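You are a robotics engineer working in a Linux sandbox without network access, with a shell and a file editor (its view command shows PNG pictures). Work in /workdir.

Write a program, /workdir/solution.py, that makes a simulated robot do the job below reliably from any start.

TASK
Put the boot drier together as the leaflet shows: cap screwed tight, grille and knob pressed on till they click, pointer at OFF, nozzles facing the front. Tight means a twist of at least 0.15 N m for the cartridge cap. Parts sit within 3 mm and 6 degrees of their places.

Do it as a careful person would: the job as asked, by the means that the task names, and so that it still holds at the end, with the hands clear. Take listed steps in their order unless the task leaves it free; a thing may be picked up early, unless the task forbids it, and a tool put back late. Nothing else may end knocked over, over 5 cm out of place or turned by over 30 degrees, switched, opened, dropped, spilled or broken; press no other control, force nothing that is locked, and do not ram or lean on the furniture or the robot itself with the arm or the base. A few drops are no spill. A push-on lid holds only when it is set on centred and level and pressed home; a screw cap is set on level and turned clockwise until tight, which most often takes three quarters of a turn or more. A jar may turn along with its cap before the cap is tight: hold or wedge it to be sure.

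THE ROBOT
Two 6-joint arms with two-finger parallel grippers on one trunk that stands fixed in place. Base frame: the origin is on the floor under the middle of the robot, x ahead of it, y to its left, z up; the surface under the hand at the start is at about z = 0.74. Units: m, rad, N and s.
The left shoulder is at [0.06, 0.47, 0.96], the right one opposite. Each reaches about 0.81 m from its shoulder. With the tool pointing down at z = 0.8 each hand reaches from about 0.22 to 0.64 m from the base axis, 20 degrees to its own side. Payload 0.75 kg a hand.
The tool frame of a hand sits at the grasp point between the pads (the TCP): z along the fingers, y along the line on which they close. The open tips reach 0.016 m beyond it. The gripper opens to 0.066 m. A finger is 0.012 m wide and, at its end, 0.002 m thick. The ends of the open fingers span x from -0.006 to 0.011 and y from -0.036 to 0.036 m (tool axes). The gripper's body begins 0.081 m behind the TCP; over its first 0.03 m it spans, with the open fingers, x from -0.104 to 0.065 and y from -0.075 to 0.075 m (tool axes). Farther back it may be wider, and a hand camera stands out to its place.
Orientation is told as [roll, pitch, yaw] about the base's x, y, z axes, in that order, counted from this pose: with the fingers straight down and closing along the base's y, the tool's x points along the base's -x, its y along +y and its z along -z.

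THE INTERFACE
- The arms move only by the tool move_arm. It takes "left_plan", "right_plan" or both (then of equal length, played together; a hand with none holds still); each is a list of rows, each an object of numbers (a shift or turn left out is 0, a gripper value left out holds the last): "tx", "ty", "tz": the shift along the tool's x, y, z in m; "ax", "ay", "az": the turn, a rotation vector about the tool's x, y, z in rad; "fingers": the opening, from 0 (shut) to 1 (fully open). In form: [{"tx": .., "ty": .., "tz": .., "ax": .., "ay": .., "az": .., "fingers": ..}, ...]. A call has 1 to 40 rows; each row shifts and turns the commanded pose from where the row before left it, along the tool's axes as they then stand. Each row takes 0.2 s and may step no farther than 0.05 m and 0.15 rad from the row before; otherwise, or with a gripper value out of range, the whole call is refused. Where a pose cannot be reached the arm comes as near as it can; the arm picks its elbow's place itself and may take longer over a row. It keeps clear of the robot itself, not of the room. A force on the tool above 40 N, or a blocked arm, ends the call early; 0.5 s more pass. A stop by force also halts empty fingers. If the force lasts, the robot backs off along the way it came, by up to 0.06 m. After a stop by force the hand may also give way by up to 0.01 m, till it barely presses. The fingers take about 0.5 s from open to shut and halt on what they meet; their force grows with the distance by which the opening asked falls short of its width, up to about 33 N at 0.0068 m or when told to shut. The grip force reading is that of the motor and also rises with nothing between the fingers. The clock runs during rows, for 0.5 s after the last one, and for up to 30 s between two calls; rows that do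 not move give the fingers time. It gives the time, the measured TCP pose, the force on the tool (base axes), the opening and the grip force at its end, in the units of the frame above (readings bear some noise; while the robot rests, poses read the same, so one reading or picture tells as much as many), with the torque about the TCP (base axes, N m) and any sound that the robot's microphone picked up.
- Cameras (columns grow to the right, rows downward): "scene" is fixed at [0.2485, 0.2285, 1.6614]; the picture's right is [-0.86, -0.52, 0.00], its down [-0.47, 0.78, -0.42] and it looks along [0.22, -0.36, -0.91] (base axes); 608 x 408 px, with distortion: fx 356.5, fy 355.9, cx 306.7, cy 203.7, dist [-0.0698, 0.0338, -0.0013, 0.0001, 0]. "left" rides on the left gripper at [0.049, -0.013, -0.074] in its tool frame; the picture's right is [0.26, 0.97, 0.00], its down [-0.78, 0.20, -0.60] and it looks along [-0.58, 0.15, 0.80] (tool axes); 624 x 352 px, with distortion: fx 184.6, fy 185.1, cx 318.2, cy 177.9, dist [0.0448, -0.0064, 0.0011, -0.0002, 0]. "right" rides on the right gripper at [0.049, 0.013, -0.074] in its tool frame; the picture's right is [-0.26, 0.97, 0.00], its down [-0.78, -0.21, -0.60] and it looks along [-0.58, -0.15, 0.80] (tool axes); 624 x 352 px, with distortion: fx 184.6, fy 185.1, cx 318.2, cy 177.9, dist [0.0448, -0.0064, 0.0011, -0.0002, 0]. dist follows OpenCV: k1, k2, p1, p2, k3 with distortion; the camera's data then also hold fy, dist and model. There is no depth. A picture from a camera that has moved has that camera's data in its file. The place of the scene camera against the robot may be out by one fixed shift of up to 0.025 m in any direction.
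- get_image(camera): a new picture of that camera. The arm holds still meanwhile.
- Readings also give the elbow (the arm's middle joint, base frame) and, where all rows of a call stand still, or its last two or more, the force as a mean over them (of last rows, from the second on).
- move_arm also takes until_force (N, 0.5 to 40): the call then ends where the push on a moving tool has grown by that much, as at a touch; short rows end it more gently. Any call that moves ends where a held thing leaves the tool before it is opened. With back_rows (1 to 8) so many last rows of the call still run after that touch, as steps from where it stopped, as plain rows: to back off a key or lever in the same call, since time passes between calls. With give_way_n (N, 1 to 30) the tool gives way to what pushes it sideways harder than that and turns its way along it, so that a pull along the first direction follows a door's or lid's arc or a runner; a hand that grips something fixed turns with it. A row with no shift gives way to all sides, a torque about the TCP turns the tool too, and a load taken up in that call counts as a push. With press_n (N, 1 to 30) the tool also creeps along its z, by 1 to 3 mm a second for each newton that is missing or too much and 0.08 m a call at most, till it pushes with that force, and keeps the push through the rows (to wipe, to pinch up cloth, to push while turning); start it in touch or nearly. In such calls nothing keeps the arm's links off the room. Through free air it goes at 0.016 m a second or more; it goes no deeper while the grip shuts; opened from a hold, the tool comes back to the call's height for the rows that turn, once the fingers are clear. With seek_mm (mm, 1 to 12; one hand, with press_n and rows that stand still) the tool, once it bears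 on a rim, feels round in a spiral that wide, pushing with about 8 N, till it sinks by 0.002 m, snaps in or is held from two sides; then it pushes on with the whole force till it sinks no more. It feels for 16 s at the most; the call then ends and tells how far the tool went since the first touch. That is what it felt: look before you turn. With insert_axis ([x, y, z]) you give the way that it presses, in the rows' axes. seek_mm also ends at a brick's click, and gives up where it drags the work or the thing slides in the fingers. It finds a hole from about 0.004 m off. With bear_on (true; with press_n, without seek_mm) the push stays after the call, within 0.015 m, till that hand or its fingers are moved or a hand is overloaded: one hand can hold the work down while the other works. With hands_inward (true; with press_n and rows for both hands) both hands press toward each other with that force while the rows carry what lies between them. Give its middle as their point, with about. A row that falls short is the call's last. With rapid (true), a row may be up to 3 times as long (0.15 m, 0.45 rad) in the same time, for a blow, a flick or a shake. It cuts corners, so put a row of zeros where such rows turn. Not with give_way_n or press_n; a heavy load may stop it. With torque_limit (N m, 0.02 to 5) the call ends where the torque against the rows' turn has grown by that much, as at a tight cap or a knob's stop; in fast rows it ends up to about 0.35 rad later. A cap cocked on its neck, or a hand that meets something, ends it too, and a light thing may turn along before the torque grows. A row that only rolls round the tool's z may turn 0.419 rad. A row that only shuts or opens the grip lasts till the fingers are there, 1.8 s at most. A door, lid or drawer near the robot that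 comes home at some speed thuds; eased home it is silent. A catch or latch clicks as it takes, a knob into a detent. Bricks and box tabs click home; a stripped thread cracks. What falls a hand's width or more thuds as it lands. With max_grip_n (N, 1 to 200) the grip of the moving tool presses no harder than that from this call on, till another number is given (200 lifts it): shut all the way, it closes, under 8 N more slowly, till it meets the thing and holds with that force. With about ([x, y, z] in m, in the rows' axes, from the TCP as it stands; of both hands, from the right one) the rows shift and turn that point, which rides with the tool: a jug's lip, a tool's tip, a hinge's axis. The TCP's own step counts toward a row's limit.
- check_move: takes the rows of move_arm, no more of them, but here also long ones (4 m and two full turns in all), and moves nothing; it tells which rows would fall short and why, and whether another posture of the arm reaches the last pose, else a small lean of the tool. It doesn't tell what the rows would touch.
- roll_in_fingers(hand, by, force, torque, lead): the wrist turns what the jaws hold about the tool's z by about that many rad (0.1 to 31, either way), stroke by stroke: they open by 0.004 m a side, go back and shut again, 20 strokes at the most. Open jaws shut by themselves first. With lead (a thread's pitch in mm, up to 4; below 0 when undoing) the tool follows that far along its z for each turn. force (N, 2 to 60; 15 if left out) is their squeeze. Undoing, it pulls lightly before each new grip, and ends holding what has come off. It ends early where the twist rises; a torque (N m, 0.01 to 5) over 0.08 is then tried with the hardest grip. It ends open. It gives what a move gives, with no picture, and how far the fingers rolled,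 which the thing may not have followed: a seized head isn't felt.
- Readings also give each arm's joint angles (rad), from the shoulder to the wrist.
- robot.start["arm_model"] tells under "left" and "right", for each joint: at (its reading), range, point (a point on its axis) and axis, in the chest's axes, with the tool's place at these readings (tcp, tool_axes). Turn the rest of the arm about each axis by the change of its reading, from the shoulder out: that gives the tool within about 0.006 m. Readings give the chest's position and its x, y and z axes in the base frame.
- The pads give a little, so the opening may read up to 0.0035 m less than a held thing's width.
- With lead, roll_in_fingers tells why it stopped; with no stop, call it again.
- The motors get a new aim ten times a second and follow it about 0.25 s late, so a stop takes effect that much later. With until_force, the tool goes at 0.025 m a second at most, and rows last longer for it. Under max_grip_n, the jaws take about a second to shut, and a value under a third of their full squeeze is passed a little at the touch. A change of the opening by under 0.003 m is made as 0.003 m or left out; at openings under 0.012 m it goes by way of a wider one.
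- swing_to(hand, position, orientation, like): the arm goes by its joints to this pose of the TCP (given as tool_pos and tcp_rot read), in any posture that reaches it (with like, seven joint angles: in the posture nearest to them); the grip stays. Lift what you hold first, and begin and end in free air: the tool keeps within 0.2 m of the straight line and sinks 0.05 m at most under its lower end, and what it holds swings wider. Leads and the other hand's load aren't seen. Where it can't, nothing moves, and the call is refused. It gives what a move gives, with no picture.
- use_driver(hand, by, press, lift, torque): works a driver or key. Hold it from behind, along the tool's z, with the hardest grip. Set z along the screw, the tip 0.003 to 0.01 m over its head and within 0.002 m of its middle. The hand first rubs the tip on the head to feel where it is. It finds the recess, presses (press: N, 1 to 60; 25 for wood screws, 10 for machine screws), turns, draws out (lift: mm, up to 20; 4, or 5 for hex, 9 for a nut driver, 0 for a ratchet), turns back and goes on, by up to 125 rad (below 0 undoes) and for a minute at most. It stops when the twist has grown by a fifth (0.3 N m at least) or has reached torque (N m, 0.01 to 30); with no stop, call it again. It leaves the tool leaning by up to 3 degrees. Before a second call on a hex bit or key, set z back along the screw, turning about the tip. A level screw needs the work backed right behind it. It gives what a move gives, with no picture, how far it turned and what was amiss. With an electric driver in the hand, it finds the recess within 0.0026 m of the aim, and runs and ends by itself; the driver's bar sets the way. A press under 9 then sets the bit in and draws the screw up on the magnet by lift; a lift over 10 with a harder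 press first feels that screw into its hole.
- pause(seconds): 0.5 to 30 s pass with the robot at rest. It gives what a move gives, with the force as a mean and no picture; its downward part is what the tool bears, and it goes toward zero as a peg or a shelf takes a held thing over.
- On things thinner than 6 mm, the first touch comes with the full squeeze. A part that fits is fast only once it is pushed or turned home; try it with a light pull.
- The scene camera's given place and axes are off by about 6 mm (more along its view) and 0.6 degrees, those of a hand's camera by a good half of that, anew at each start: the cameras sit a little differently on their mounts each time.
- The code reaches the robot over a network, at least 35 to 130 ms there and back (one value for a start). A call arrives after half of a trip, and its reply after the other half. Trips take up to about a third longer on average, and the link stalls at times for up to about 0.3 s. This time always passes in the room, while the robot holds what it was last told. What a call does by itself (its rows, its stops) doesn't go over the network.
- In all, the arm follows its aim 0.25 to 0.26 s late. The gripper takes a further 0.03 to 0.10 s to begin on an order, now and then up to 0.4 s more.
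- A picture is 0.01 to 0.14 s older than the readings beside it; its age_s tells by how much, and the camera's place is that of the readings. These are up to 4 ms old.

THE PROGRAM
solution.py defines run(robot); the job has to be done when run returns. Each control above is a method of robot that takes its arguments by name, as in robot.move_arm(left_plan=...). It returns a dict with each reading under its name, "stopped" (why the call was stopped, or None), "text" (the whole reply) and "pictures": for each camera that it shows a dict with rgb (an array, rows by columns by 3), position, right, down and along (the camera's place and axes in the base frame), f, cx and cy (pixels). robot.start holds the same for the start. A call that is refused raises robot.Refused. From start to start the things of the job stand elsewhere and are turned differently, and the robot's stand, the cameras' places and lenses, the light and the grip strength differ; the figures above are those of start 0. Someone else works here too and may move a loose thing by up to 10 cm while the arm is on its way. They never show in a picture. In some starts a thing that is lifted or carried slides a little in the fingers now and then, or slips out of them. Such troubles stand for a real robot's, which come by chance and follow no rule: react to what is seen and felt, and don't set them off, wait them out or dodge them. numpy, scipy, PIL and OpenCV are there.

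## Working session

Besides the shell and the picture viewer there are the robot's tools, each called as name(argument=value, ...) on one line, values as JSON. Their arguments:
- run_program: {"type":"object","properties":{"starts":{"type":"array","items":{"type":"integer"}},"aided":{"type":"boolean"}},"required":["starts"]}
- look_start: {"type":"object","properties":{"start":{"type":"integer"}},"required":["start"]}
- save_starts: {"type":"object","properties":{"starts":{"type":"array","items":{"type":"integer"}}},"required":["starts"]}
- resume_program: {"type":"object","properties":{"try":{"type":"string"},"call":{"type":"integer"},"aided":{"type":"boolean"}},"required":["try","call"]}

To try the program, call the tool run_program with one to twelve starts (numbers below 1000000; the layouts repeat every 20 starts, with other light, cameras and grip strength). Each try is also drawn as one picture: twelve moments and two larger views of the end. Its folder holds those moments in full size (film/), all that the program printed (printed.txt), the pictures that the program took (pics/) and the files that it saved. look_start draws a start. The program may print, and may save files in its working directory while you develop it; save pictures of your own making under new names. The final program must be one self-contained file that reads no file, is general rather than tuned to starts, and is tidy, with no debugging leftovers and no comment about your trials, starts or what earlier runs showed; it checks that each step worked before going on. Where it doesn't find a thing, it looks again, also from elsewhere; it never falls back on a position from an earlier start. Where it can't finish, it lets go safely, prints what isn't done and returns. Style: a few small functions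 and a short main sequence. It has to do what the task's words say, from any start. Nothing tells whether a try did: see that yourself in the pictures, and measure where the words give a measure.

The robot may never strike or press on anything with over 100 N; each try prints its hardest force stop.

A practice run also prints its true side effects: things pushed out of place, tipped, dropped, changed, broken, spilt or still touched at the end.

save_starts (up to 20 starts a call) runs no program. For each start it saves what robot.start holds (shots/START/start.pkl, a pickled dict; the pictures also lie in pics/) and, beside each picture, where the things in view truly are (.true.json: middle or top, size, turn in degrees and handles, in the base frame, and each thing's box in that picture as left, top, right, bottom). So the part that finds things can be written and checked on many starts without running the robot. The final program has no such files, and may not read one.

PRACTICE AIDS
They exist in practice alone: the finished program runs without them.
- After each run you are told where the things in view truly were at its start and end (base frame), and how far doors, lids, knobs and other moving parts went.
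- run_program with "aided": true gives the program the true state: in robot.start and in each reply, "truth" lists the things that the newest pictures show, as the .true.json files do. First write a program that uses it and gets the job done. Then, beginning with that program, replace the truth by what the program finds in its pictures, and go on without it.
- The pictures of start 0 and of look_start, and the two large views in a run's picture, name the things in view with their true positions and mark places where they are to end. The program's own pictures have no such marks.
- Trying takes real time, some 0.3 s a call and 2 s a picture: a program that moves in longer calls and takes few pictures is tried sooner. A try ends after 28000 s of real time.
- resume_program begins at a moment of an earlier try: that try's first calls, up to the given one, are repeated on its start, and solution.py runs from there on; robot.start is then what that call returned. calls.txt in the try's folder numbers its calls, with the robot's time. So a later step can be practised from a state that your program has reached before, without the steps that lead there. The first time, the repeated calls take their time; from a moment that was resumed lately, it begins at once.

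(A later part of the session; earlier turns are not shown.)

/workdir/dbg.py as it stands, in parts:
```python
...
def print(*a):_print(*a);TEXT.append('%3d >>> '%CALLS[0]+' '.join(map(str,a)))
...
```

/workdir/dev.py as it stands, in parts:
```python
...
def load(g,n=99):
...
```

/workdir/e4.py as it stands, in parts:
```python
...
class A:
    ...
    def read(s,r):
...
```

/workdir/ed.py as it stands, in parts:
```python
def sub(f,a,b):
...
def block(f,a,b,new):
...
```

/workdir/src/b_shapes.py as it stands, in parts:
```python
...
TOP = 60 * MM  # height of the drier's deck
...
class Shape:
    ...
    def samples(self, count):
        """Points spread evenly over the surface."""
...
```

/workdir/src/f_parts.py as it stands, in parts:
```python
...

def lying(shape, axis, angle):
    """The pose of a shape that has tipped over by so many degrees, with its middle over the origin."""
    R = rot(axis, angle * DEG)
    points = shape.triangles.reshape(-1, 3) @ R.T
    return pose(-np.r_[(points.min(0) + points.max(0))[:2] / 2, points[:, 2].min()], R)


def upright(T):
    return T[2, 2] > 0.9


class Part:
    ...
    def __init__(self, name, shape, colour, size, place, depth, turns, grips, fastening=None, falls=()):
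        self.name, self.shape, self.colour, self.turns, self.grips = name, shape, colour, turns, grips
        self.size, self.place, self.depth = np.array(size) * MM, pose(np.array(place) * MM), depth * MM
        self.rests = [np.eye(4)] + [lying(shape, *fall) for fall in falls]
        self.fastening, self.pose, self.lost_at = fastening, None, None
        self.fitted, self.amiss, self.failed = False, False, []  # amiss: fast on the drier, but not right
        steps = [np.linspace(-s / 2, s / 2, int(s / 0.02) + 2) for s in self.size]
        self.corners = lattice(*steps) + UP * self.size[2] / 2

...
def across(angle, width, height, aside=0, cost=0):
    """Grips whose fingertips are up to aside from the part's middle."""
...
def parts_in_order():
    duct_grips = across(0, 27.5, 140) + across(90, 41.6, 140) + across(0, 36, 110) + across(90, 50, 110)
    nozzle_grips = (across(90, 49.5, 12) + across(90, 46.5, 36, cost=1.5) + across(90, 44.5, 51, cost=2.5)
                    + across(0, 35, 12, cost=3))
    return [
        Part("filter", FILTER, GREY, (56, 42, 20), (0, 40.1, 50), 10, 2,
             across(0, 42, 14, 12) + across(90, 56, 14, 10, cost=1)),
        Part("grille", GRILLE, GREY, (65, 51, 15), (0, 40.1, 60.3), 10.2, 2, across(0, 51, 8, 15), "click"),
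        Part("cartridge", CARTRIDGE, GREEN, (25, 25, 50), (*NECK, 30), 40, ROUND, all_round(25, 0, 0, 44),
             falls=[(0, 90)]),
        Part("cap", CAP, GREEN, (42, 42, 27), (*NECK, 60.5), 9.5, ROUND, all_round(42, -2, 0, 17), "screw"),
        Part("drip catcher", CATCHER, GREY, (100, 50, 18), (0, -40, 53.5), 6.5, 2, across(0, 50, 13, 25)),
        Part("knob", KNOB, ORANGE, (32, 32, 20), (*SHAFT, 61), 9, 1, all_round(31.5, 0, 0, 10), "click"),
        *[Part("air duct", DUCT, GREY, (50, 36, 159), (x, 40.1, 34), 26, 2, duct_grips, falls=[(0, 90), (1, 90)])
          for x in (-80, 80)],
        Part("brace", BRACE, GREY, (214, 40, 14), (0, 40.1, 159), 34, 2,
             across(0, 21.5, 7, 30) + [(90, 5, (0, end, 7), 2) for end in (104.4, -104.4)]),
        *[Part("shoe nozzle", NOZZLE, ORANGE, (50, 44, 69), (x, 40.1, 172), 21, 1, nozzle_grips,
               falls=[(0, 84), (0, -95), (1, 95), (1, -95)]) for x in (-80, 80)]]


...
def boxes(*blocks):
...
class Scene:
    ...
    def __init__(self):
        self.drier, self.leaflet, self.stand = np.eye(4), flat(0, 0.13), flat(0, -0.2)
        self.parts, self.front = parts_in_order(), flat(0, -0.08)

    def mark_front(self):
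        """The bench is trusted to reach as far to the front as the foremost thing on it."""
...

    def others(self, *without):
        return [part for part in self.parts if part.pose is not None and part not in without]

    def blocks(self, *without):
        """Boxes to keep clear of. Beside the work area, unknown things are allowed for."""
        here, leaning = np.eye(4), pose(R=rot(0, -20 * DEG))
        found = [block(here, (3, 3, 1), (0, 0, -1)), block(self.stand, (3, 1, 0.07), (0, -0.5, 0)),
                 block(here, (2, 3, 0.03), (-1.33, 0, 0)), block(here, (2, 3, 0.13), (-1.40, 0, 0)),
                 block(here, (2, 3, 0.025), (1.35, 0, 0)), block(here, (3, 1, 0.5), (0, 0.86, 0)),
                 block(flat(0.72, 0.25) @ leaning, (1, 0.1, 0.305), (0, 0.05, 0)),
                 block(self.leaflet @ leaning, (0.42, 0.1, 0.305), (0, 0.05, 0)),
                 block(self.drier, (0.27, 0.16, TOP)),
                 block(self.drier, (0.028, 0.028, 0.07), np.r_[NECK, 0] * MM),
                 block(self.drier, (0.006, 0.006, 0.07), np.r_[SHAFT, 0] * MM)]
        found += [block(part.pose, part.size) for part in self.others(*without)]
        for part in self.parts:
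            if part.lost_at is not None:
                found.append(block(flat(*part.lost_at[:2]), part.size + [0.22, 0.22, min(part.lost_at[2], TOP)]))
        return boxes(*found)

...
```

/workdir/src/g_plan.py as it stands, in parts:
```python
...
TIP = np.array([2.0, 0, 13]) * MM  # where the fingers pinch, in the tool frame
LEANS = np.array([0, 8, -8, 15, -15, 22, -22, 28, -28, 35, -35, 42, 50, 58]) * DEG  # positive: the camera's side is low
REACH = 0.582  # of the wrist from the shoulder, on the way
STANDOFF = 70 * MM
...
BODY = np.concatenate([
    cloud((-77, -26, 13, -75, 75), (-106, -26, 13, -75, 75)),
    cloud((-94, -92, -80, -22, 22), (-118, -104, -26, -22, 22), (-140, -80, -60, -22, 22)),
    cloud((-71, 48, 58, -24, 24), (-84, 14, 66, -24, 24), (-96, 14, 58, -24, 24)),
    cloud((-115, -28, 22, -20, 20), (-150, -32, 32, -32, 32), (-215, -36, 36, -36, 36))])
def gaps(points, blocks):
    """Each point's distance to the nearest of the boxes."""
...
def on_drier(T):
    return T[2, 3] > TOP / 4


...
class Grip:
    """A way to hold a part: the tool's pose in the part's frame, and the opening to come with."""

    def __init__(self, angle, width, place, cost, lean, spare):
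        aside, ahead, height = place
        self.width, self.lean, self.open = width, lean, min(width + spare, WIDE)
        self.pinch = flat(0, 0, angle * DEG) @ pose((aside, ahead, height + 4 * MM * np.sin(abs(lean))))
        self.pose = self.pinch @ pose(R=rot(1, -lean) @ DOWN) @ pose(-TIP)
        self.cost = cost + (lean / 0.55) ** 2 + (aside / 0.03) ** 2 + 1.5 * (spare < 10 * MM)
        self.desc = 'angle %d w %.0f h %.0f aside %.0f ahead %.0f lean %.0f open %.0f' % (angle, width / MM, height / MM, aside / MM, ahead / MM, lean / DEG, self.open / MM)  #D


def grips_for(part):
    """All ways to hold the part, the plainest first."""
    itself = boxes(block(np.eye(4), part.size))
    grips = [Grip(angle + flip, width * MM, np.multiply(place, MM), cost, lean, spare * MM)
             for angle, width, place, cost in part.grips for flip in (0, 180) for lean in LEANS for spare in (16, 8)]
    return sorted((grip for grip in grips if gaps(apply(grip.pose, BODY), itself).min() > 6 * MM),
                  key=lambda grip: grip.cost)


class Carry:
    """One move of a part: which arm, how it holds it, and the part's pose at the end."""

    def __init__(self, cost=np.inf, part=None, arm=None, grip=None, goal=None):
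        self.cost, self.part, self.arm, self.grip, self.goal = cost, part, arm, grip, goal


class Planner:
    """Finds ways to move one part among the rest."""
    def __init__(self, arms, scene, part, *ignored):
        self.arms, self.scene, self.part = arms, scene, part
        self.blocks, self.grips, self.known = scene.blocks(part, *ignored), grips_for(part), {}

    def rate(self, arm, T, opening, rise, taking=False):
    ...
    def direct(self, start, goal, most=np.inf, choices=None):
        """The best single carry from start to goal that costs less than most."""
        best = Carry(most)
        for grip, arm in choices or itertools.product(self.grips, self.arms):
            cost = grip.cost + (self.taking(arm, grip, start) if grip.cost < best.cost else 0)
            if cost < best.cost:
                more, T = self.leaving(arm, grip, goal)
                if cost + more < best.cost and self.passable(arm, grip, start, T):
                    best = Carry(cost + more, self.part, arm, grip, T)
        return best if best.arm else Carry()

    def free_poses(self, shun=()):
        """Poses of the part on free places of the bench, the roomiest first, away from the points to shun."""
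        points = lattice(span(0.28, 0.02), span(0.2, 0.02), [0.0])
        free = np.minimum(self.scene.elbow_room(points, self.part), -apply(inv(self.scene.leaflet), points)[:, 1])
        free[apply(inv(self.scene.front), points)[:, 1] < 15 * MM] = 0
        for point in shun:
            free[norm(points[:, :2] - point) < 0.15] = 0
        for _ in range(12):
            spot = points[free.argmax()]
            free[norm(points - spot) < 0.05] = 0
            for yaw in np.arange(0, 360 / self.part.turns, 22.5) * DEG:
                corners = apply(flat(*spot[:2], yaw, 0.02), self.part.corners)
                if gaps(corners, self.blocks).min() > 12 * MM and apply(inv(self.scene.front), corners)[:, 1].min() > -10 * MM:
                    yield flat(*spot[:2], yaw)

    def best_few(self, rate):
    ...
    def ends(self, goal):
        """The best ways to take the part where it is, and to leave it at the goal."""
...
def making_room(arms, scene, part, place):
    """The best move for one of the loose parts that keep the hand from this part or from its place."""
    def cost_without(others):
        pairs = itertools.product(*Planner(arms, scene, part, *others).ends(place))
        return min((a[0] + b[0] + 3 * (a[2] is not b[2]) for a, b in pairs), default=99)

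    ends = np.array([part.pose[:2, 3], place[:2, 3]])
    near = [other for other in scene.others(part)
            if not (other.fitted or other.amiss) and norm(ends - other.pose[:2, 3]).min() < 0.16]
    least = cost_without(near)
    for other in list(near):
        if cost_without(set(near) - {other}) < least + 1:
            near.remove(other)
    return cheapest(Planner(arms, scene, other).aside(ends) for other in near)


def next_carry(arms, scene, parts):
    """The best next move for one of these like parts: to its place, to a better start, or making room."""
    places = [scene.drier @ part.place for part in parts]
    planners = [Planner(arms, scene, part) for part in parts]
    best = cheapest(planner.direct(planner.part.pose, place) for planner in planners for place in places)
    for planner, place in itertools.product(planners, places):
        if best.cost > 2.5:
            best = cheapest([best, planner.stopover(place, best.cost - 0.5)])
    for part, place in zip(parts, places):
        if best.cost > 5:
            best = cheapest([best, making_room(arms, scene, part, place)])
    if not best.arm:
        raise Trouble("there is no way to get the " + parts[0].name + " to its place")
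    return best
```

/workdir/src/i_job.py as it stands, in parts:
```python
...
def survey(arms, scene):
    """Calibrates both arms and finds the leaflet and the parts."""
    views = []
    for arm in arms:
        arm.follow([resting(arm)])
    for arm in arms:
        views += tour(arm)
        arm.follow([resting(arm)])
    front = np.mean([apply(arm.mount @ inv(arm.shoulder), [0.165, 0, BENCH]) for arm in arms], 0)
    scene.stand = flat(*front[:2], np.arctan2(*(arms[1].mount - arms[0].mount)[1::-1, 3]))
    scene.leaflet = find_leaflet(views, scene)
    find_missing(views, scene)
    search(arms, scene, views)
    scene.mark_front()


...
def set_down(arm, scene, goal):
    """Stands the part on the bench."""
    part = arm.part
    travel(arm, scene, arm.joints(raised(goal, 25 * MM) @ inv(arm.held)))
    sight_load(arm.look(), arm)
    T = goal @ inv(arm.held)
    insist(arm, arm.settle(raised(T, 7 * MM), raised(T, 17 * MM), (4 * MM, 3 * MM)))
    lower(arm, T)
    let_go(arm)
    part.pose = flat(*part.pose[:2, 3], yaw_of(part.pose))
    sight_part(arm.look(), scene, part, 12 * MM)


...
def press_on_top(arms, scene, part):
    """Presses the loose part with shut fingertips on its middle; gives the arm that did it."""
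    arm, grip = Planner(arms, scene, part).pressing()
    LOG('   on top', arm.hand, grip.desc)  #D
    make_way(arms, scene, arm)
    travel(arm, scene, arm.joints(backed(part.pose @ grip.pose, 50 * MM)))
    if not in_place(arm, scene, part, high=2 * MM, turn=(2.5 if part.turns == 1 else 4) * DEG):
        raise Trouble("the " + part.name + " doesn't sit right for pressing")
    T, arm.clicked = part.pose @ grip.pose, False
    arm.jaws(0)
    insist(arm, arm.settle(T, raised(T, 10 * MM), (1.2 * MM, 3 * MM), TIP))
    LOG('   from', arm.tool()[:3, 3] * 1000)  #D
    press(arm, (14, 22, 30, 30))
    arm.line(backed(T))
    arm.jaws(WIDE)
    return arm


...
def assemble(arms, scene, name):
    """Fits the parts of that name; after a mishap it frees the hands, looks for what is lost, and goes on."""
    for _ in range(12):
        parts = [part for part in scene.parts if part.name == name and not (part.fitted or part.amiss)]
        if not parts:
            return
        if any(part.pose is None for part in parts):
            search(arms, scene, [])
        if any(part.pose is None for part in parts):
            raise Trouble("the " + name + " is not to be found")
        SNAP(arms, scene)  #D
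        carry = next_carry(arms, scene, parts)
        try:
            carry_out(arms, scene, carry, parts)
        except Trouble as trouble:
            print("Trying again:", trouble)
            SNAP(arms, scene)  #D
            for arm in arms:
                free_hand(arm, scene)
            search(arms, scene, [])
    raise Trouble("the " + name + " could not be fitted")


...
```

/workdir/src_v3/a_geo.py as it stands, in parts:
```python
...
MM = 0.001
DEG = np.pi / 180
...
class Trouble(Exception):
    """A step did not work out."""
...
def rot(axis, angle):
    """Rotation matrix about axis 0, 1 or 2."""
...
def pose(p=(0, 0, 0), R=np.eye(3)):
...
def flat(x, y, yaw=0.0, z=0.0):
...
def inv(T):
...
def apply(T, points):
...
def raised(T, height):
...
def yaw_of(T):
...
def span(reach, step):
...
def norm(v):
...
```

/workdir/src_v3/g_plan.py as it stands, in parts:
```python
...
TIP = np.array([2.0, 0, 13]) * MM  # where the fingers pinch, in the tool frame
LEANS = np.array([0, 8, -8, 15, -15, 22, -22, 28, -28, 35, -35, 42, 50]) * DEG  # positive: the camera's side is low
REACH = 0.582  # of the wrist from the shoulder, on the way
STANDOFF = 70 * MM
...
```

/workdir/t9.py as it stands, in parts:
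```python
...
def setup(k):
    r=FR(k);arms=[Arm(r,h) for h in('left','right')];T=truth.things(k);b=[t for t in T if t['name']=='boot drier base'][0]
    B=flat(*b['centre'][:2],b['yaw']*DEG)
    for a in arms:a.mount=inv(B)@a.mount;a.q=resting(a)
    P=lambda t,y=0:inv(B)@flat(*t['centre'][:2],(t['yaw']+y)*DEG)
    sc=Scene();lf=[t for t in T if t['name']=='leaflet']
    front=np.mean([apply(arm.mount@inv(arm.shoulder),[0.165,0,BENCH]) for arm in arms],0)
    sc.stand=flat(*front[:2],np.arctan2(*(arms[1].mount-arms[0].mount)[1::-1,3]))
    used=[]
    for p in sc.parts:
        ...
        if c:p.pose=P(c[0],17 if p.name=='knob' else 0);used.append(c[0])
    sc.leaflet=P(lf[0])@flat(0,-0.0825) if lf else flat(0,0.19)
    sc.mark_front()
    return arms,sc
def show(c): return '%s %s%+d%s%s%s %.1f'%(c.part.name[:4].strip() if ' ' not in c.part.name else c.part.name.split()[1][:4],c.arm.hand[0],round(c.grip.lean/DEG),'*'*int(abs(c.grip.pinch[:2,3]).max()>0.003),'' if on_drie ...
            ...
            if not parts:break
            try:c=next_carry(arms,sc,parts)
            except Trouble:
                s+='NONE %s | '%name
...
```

```bash
cd /workdir; cat > e18.py <<'E'
from ed import *
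block('f','        self.parts, self.front = parts_in_order()','    def others(','''        self.parts, self.front, self.sides = parts_in_order(), np.inf, (-0.33, 0.35)

    def mark_area(self):
        """Trusts the bench to reach as far as the foremost thing, and to be free a little beside the outermost."""
        feet = np.concatenate([apply(part.pose, part.corners) for part in self.others()] + [[[0, -0.08, 0]]])
        self.front = min(self.front, apply(inv(self.stand), feet)[:, 1].min())
        self.sides = min(self.sides[0], feet[:, 0].min() - 25 * MM), max(self.sides[1], feet[:, 0].max() + 25 * MM)

    def behind_front(self, points):
        return apply(inv(self.stand), points)[:, 1] - self.front

''')
sub('f','''        here, leaning = np.eye(4), pose(R=rot(0, -20 * DEG))
''','''        here, leaning, (left, right) = np.eye(4), pose(R=rot(0, -20 * DEG)), self.sides
''')
sub('f','''block(here, (2, 3, 0.03), (-1.33, 0, 0)), block(here, (2, 3, 0.13), (-1.40, 0, 0)),''','''block(here, (2, 3, 0.03), (left - 1, 0, 0)), block(here, (2, 3, 0.13), (left - 1.07, 0, 0)),''')
sub('f','(1.35, 0, 0)','(right + 1, 0, 0)')
sub('g','free[apply(inv(self.scene.front), points)[:, 1] < 15 * MM] = 0','free[self.scene.behind_front(points) < 15 * MM] = 0')
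sub('g','apply(inv(self.scene.front), corners)[:, 1].min() > -10 * MM','self.scene.behind_front(corners).min() > -10 * MM')
sub('g','''    if not best.arm:
        raise Trouble("there is no way to get the " + parts[0].name + " to its place")
    return best''','''    return best''')
sub('i','scene.mark_front()','scene.mark_area()')
sub('i','''        carry = next_carry(arms, scene, parts)
''','''        carry = next_carry(arms, scene, parts)
        if not carry.arm:
            scene.mark_area()
            carry = next_carry(arms, scene, parts)
        if not carry.arm:
            raise Trouble("there is no way to get the " + name + " to its place")
''')
sub('i','turn=(2.5 if part.turns == 1 else 4)','turn=(2 if part.turns == 1 else 4)')
E
cat ed.py; python3 e18.py; sed -i 's/sc.mark_front()/sc.mark_area()/' t9.py; python3 - <<'E'
s=open('/workdir/t9.py').read()
s=s.replace("""            try:c=next_carry(arms,sc,parts)
            except Trouble:""","""            c=next_carry(arms,sc,parts)
            if not c.arm:""")
open('/workdir/t9.py','w').write(s)
E
export OMP_NUM_THREADS=1; (python3 t9.py 1 3 > o1.txt &) ; python3 t9.py 17 11; cat o1.txt
```

```text
def sub(f,a,b):
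    f=f if '.' in f else [x for x in __import__('glob').glob('/workdir/src/*.py') if x.split('/')[-1][0]==f][0]
    s=open(f).read();assert s.count(a)==1,(f,a,s.count(a));open(f,'w').write(s.replace(a,b))
def block(f,a,b,new):
    f=f if '.' in f else [x for x in __import__('glob').glob('/workdir/src/*.py') if x.split('/')[-1][0]==f][0]
    s=open(f).read();i=s.index(a);j=s.index(b,i) if b else len(s);open(f,'w').write(s[:i]+new+s[j:])
17 gril l-28* 1.6 | cap l-8 VIA-280,-20 0.2 | brac r-22* 1.7 | nozz r-15 3.3 |  30s
11 duct l+15 VIA-280,40 1.9 |  39s
 1 (no cartridge) filt l+0* 1.8 | nozz l-8 VIA60,-140 1.6 | brac l-8* VIA-280,40 2.8 |  23s
 3 filt l-22* 1.6 | duct l-28 VIA-280,120 1.2 | brac r+22* 2.0 |  23s
```

```bash
cd /workdir; cat > t42.py <<'E'
from t9 import *
rng=np.random.default_rng(int(sys.argv[1]));N=int(sys.argv[2]);names=sys.argv[3].split(',')
for it in range(N):
    k=int(rng.integers(20));arms,sc=setup(k);name=names[it%len(names)];t=time.time()
    for p in sc.parts:
        if p.pose is None:p.pose=p.place;p.fitted=True
    for p in sc.parts:
        if p.name==name:break
        p.pose=p.place;p.fitted=True
    if p.fitted:continue
    r=int(rng.integers(1,len(p.rests))) if len(p.rests)>1 else 0;deck=rng.random()<0.3 or len(p.rests)==1
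    for _ in range(3000):
        T=flat(rng.uniform(-.12,.12),rng.uniform(-.07,.07),rng.uniform(0,7),TOP+0.0005) if deck else flat(rng.uniform(-.28,.28),rng.uniform(-.13,.12),rng.uniform(0,7),0.0005)
        T=T@p.rests[r];P=apply(T,p.shape.samples(200));B=sc.blocks(p)
        if gaps(P,B).min()>-0.0005:break
    p.pose=T;s='%2d %-11s rest %d %s (%4.0f %4.0f) '%(k,name,r,'deck ' if deck else 'bench',*T[:2,3]*1000)
    for _ in range(4):
        c=next_carry(arms,sc,[p])
        if not c.arm:s+='NONE';break
        s+=show(c)+' | ';c.part.pose=c.goal
        if on_drier(c.goal):break
    print(s,'%.0fs'%(time.time()-t),flush=True)
E
export OMP_NUM_THREADS=1; (timeout 500 python3 t42.py 1 24 'air duct,shoe nozzle' > o1.txt 2>&1 &) ; timeout 500 python3 t42.py 2 28 'cartridge,shoe nozzle,filter,grille,cap,drip catcher,knob'; cat o1.txt
```

```text
16 cartridge   rest 1 deck  (  97  -69) cart l+42 2.3 |  1s
 5 shoe nozzle rest 4 deck  (  69   -7) NONE 1s
14 filter      rest 0 deck  (-119   37) filt l+22* 0.8 |  0s
17 grille      rest 0 deck  ( -97   44) gril r+35* 1.5 |  1s
18 cap         rest 0 deck  ( 102   14) cap l+28 VIA-280,40 1.0 | cap l+0 0.0 |  4s
 9 drip catcher rest 0 deck  ( 105  -46) catc l-22 0.8 |  0s
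 3 knob        rest 0 deck  ( 107    2) knob r+0 0.0 |  0s
11 cartridge   rest 1 bench (  61  131) NONE 10s
19 shoe nozzle rest 3 bench ( 118 -113) NONE 1s
18 filter      rest 0 deck  (  42   63) filt r+15* 0.3 |  0s
13 grille      rest 0 deck  (  83   51) gril r+15 0.3 |  0s
 9 cap         rest 0 deck  (  98  -27) cap l+15 VIA-280,120 0.3 | cap l+0 0.0 |  4s
16 drip catcher rest 0 deck  (  22  -19) catc l+8* 0.4 |  0s
19 knob        rest 0 deck  ( -74   68) knob l+22 VIA-220,-100 2.1 | knob l+35 1.5 |  48s
10 cartridge   rest 1 bench (-185   -9) cap l-8 VIA-280,120 0.1 | cap l+0 VIA-280,120 0.0 | cap l+0 VIA-280,120 0.0 | cap l+0 VIA-280,120 0.0 |  65s
 3 shoe nozzle rest 2 bench (-194  -90) nozz l+58 3.6 |  34s
 6 filter      rest 0 deck  (  13  -15) filt l+8 0.1 |  0s
12 grille      rest 0 deck  (  79  -56) gril l+0 0.0 |  0s
12 cap         rest 0 deck  ( -24  -56) cap l+0 0.0 |  0s
16 drip catcher rest 0 deck  ( -49  -68) catc r+8* 0.3 |  0s
11 knob        rest 0 deck  ( -94   20) knob l+8 0.3 |  1s
 0 cartridge   rest 1 bench (-210  -41) cart l+58 12.7 |  9s
15 shoe nozzle rest 3 bench (-202   76) nozz l+50 7.8 |  40s
17 filter      rest 0 deck  ( -73   19) filt r+22* 0.8 |  0s
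17 grille      rest 0 deck  ( -53  -21) gril r+22* 0.9 |  0s
16 cap         rest 0 deck  ( -63    5) cap l+0 0.0 |  0s
 0 drip catcher rest 0 deck  ( -10  -41) catc r+8 0.1 |  0s
12 knob        rest 0 deck  ( 107   13) knob r+0 0.0 |  0s
 9 air duct    rest 2 bench ( 208  -59) NONE 1s
 8 shoe nozzle rest 3 bench (-183   38) NONE 1s
 9 air duct    rest 1 bench ( 278 -170) NONE 1s
 6 shoe nozzle rest 4 bench (  53 -158) NONE 1s
 9 air duct    rest 2 bench (-277    4) NONE 1s
 2 shoe nozzle rest 2 bench (-270  -31) NONE 1s
12 air duct    rest 1 bench (-316   -1) NONE 1s
 5 shoe nozzle rest 1 bench (-244   62) NONE 1s
18 air duct    rest 1 deck  (  -6  113) NONE 1s
16 shoe nozzle rest 2 bench (-254  -37) nozz l+58 4.1 |  33s
15 air duct    rest 1 bench ( 320   57) duct r+50 6.9 |  20s
 1 shoe nozzle rest 3 bench (-259  -49) NONE 1s
 9 air duct    rest 2 deck  (  49  115) duct r+58 VIA-160,-140 4.6 | duct l+8 0.1 |  13s
 6 shoe nozzle rest 3 bench ( 221 -148) nozz r-35 VIA240,-60 13.7 | nozz r+42 5.5 |  79s
12 air duct    rest 1 deck  (  80   53) duct l+58 3.4 |  12s
11 shoe nozzle rest 4 deck  ( 119   -6) NONE 1s
18 air duct    rest 1 bench ( 176   47) NONE 2s
 5 shoe nozzle rest 2 deck  (  67   24) NONE 2s
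 4 air duct    rest 2 bench (-315 -176) nozz l+0 VIA-280,80 0.0 | duct l+58 4.2 |  37s
17 shoe nozzle rest 3 bench (  40 -146) NONE 1s
```

```bash
cd /workdir; cp -r src src_v4; cat > e19.py <<'E'
from ed import *
sub('g','''LEANS = np.array([0, 8, -8, 15, -15, 22, -22, 28, -28, 35, -35, 42, 50, 58]) * DEG  # positive: the camera's side is low
''','''LEANS = np.array([0, 8, -8, 15, -15, 22, -22, 28, -28, 35, -35, 42, 50]) * DEG  # positive: the camera's side is low
''')
sub('g','return T[2, 3] > TOP / 4','return upright(T) and T[2, 3] > TOP / 4')
sub('g','''    def __init__(self, angle, width, place, cost, lean, spare):
''','''    def __init__(self, angle, width, place, cost, lean, spare, rest=np.eye(4)):
''')
sub('g','''        self.cost = cost + (lean / 0.55) ** 2 + (aside / 0.03) ** 2 + 1.5 * (spare < 10 * MM)
''','''        _, self.slant, steep = (rest @ self.pose)[2, :3]
        self.cost = (cost + lean ** 2 + 2.3 * np.arccos(np.clip(-steep, -1, 1)) ** 2
                     + (aside / 0.03) ** 2 + 1.5 * (spare < 10 * MM))
''')
block('g','def grips_for(part):','class Carry:','''def grips_for(part, rest):
    """All ways to hold the part as it rests, the plainest first."""
    itself, leans = boxes(block(np.eye(4), part.size)), LEANS if upright(rest) else span(100 * DEG, 10 * DEG)
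    grips = [Grip(angle + flip, width * MM, np.multiply(place, MM), cost, lean, spare * MM, rest)
             for angle, width, place, cost in part.grips for flip in (0, 180) for lean in leans for spare in (16, 8)]
    return sorted((grip for grip in grips if abs(grip.slant) < 0.14 and (rest @ grip.pose)[2, 2] < -0.55
                   and gaps(apply(grip.pose, BODY), itself).min() > 6 * MM), key=lambda grip: grip.cost)


''')
sub('g','''        self.arms, self.scene, self.part = arms, scene, part
        self.blocks, self.grips, self.known = scene.blocks(part, *ignored), grips_for(part), {}
''','''        self.arms, self.scene, self.part, self.rest = arms, scene, part, rest_of(part)
        self.blocks, self.grips, self.known = scene.blocks(part, *ignored), grips_for(part, self.rest), {}
''')
sub('g','''            for yaw in np.arange(0, 360 / self.part.turns, 22.5) * DEG:
                corners = apply(flat(*spot[:2], yaw, 0.02), self.part.corners)
                if gaps(corners, self.blocks).min() > 12 * MM and self.scene.behind_front(corners).min() > -10 * MM:
                    yield flat(*spot[:2], yaw)
''','''            for yaw in np.arange(0, 360 / (self.part.turns if upright(self.rest) else 1), 22.5) * DEG:
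                T = flat(*spot[:2], yaw) @ self.rest
                corners = apply(raised(T, 20 * MM), self.part.corners)
                if gaps(corners, self.blocks).min() > 12 * MM and self.scene.behind_front(corners).min() > -10 * MM:
                    yield T
''')
sub('g','free[norm(points[:, :2] - point) < 0.15] = 0','free[norm(points[:, :2] - point) < 0.16] = 0')
sub('g',"norm(ends - other.pose[:2, 3]).min() < 0.16]","norm(ends - other.pose[:2, 3]).min() < 0.15]")
block('f','def lying(','def upright(','''def lying(shape, R):
    """The pose in which a shape, turned by R, lies on the bench with its middle over the origin."""
    points = shape.triangles.reshape(-1, 3) @ R.T
    return pose(-np.r_[(points.min(0) + points.max(0))[:2] / 2, points[:, 2].min()], R)


def rest_of(part):
    """The way the part stands or lies now, as a pose at the origin."""
    return np.eye(4) if upright(part.pose) else lying(part.shape, part.pose[:3, :3])


''')
sub('f','[lying(shape, *fall) for fall in falls]','[lying(shape, rot(axis, angle * DEG)) for axis, angle in falls]')
sub('i','''    part.pose = flat(*part.pose[:2, 3], yaw_of(part.pose))
''','''    part.pose = flat(*part.pose[:2, 3], yaw_of(part.pose @ inv(goal)), goal[2, 3]) @ pose(R=goal[:3, :3])
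''')
E
python3 e19.py; sed -i 's/P=apply(T,p.shape.samples(200));B=sc.blocks(p)/P=apply(T,p.shape.samples(200));B=sc.blocks(p)/; s/if gaps(P,B).min()>-0.0005:break/if gaps(P,B).min()>-0.0005 and sc.behind_front(P).min()>-0.02:break/' t42.py
export OMP_NUM_THREADS=1; (timeout 560 python3 t42.py 1 24 'air duct,shoe nozzle' > o1.txt 2>&1 &) ; timeout 560 python3 t42.py 2 28 'cartridge,shoe nozzle,air duct'; cat o1.txt
```

```text
16 cartridge   rest 1 deck  (  97  -69) cart l+50 1.9 |  0s
 5 shoe nozzle rest 4 deck  (  69   -7) NONE 0s
14 air duct    rest 2 deck  (-147  -13) duct l+100 VIA-161,-191 5.3 | duct l-60 2.1 |  6s
11 cartridge   rest 1 bench (  61  131) NONE 2s
10 shoe nozzle rest 4 bench ( 183  -92) NONE 0s
 5 air duct    rest 2 bench ( 326  -29) duct r+60 2.7 |  6s
 8 cartridge   rest 1 bench ( 290   18) nozz r-22 VIA160,-120 1.0 | cart r-90 VIA275,-124 5.3 | cart r+50 2.0 |  17s
15 shoe nozzle rest 4 bench (-157   93) nozz l+70 VIA-251,-126 11.7 | nozz r+50 6.6 |  12s
 7 air duct    rest 2 bench (-263 -143) duct l+80 VIA-297,-151 3.9 | duct l+60 1.7 |  9s
 2 cartridge   rest 1 bench ( 234  -87) cart r+50 4.2 |  3s
 5 shoe nozzle rest 3 bench (-243  -17) nozz l-80 VIA-212,70 10.2 | nozz l-60 5.0 |  20s
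13 air duct    rest 1 deck  (-152  111) duct r-70 2.1 |  1s
14 cartridge   rest 1 bench (-186  -73) NONE 2s
12 shoe nozzle rest 3 deck  ( 118   13) NONE 0s
 5 air duct    rest 1 bench (-183 -136) duct l+80 VIA-284,3 4.1 | duct l-60 1.9 |  10s
14 cartridge   rest 1 deck  (  34  -37) cart r+80 VIA271,-183 7.9 | cart r+60 1.7 |  10s
 8 shoe nozzle rest 1 bench (-208   87) NONE 1s
 5 air duct    rest 2 bench ( 250  -97) NONE 1s
 3 cartridge   rest 1 deck  ( -65    8) cart l-90 VIA-304,-114 4.7 | cart l+60 1.8 |  17s
 2 shoe nozzle rest 4 bench (-275  -11) NONE 2s
 1 air duct    rest 1 bench ( 161   -8) NONE 1s
 9 cartridge   rest 1 bench ( 265   75) cart r+70 VIA220,-126 4.4 | cart l-60 2.0 |  19s
 4 shoe nozzle rest 1 bench (-115  122) NONE 0s
 0 air duct    rest 2 bench ( 173 -109) duct r+60 1.8 |  0s
16 cartridge   rest 1 deck  ( -16  -56) cart r+90 VIA284,-104 4.9 | cart r+50 2.3 |  5s
12 shoe nozzle rest 1 bench ( 237  100) NONE 1s
16 air duct    rest 2 bench ( 203  135) duct r+60 2.2 |  0s
 2 cartridge   rest 1 deck  ( 125    6) cart l-50 2.0 |  0s
 9 air duct    rest 2 bench ( 208  -59) duct r-100 VIA247,-7 8.4 | duct l-60 1.8 |  6s
 8 shoe nozzle rest 3 bench (-183   38) NONE 0s
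 9 air duct    rest 1 bench ( 278 -170) duct r+80 VIA262,-13 4.2 | duct l-50 2.2 |  3s
 6 shoe nozzle rest 4 bench (  53 -158) nozz r+90 VIA197,-145 11.3 | nozz r+50 5.7 |  5s
 9 air duct    rest 2 bench (-277    4) duct l+100 VIA-274,-24 4.9 | duct l+60 1.7 |  4s
 2 shoe nozzle rest 2 bench (-270  -31) NONE 1s
12 air duct    rest 1 bench (-316   -1) duct l+80 VIA-214,-155 4.5 | duct l-50 2.1 |  2s
 5 shoe nozzle rest 1 bench (-244   62) NONE 0s
18 air duct    rest 1 deck  (  -6  113) duct l-60 2.1 |  0s
16 shoe nozzle rest 2 bench (-254  -37) nozz l-60 2.2 |  1s
15 air duct    rest 1 bench ( 320   57) duct r-60 3.4 |  8s
 1 shoe nozzle rest 3 bench (-259  -49) nozz l-90 VIA-217,-25 11.0 | nozz l+60 5.0 |  21s
 9 air duct    rest 2 deck  (  49  115) duct r-70 VIA270,-20 3.6 | duct l-60 1.8 |  5s
 6 shoe nozzle rest 3 bench ( 221 -148) NONE 13s
12 air duct    rest 1 deck  (  80   53) duct l-50 1.9 |  0s
11 shoe nozzle rest 4 deck  ( 119   -6) NONE 0s
18 air duct    rest 1 bench ( 176   47) duct r-80 VIA296,-152 4.7 | duct r+70 2.0 |  3s
 5 shoe nozzle rest 2 deck  (  67   24) NONE 2s
 4 air duct    rest 2 bench (-315 -176) duct l+60 3.9 |  7s
17 shoe nozzle rest 3 bench (  40 -146) nozz l+100 VIA-213,73 11.3 | nozz l-60 5.0 |  21s
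18 air duct    rest 2 bench ( 161   44) duct r+60 1.8 |  0s
 1 shoe nozzle rest 4 bench (-157   69) NONE 2s
13 air duct    rest 1 bench ( 263  -72) duct r+70 1.8 |  1s
 9 shoe nozzle rest 3 bench (-297  -64) nozz l+60 5.2 |  0s
```

```bash
cd /workdir; python3 - <<'E'
from ed import *
sub('f','across(0, 35, 12, cost=3))','across(0, 35, 19, cost=3))')
sub('t42.py',"if not c.arm:s+='NONE';break","if not c.arm:s+='NONE %s'%[len(x) for x in Planner(arms,sc,p).ends(p.place)];break")
E
export OMP_NUM_THREADS=1; (timeout 560 python3 t42.py 1 24 'shoe nozzle' > o1.txt 2>&1 &) ; timeout 560 python3 t42.py 2 24 'shoe nozzle'; cat o1.txt
```

```text
16 shoe nozzle rest 2 deck  ( -80  -41) nozz l-70 4.8 |  2s
 8 shoe nozzle rest 4 bench ( 224  -45) nozz r+80 VIA205,-130 10.6 | nozz r+50 5.3 |  5s
17 shoe nozzle rest 4 deck  ( 138    8) NONE [0, 4] 0s
17 shoe nozzle rest 1 deck  ( 144    0) NONE [2, 0] 2s
11 shoe nozzle rest 4 deck  (  59    5) NONE [0, 2] 0s
 9 shoe nozzle rest 3 bench ( 197   22) nozz r+70 VIA250,-134 10.4 | nozz l-60 5.2 |  18s
 4 shoe nozzle rest 2 deck  ( -89  -23) NONE [0, 16] 2s
18 shoe nozzle rest 2 deck  ( 122   -1) NONE [0, 24] 2s
 7 shoe nozzle rest 1 bench (-296  107) NONE [16, 0] 1s
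16 shoe nozzle rest 1 bench (-260  109) NONE [16, 0] 1s
 7 shoe nozzle rest 3 deck  (  67   -8) NONE [0, 12] 0s
 9 shoe nozzle rest 2 bench (-282   18) nozz l-50 2.5 |  0s
17 shoe nozzle rest 3 deck  (  98   -9) NONE [0, 12] 0s
 1 shoe nozzle rest 4 bench (-148    5) NONE [0, 4] 0s
 0 shoe nozzle rest 3 deck  (  63   -8) NONE [0, 12] 0s
 4 shoe nozzle rest 4 bench (-232  -52) NONE [6, 4] 10s
12 shoe nozzle rest 3 bench ( 260  -82) nozz r+80 VIA271,-108 11.6 | nozz l-60 6.5 |  34s
 3 shoe nozzle rest 1 deck  (  76    9) NONE [14, 0] 2s
14 shoe nozzle rest 1 bench ( -46 -159) NONE [32, 0] 1s
 9 shoe nozzle rest 4 bench ( 243    4) NONE [6, 0] 0s
 8 shoe nozzle rest 1 bench ( -32 -120) NONE [0, 0] 1s
16 shoe nozzle rest 1 deck  ( 135   -1) NONE [2, 0] 1s
16 shoe nozzle rest 2 bench (-220  -11) nozz l+60 2.0 |  0s
 7 shoe nozzle rest 1 bench ( 237  -99) NONE [16, 0] 1s
 9 shoe nozzle rest 3 bench (-182   78) nozz l+90 VIA-291,-47 10.4 | nozz l+60 5.0 |  17s
17 shoe nozzle rest 2 bench ( 160  -20) NONE [0, 24] 1s
19 shoe nozzle rest 1 bench ( 279   24) NONE [4, 0] 1s
18 shoe nozzle rest 2 deck  ( -63   -4) NONE [0, 24] 2s
15 shoe nozzle rest 2 bench ( 201 -120) NONE [10, 32] 1s
 9 shoe nozzle rest 4 deck  (  80   -3) NONE [3, 0] 0s
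 4 shoe nozzle rest 4 bench (-175   48) NONE [0, 4] 0s
10 shoe nozzle rest 1 bench (-212  -22) NONE [16, 0] 1s
13 shoe nozzle rest 4 deck  (  72    3) nozz r-70 VIA306,-104 15.8 | nozz r+50 5.3 |  8s
17 shoe nozzle rest 2 bench ( 240  -26) nozz r-70 2.3 |  1s
 3 shoe nozzle rest 4 bench (-279   56) nozz l+80 VIA-211,-166 13.0 | nozz r+50 7.9 |  6s
 0 shoe nozzle rest 4 bench ( 248   -9) nozz r+70 VIA307,-107 10.9 | nozz r+50 5.6 |  9s
12 shoe nozzle rest 4 bench ( 199    4) nozz r+0 VIA40,-140 0.5 | nozz r+90 VIA203,-46 12.3 | nozz r+50 5.7 |  25s
```

```bash
cd /workdir; sed -i "s/^DROP=.*/DROP={'':0.35}/" sab.py; python3 dev.py 9 dbg.py sab.py
```

```text
(no output)
```

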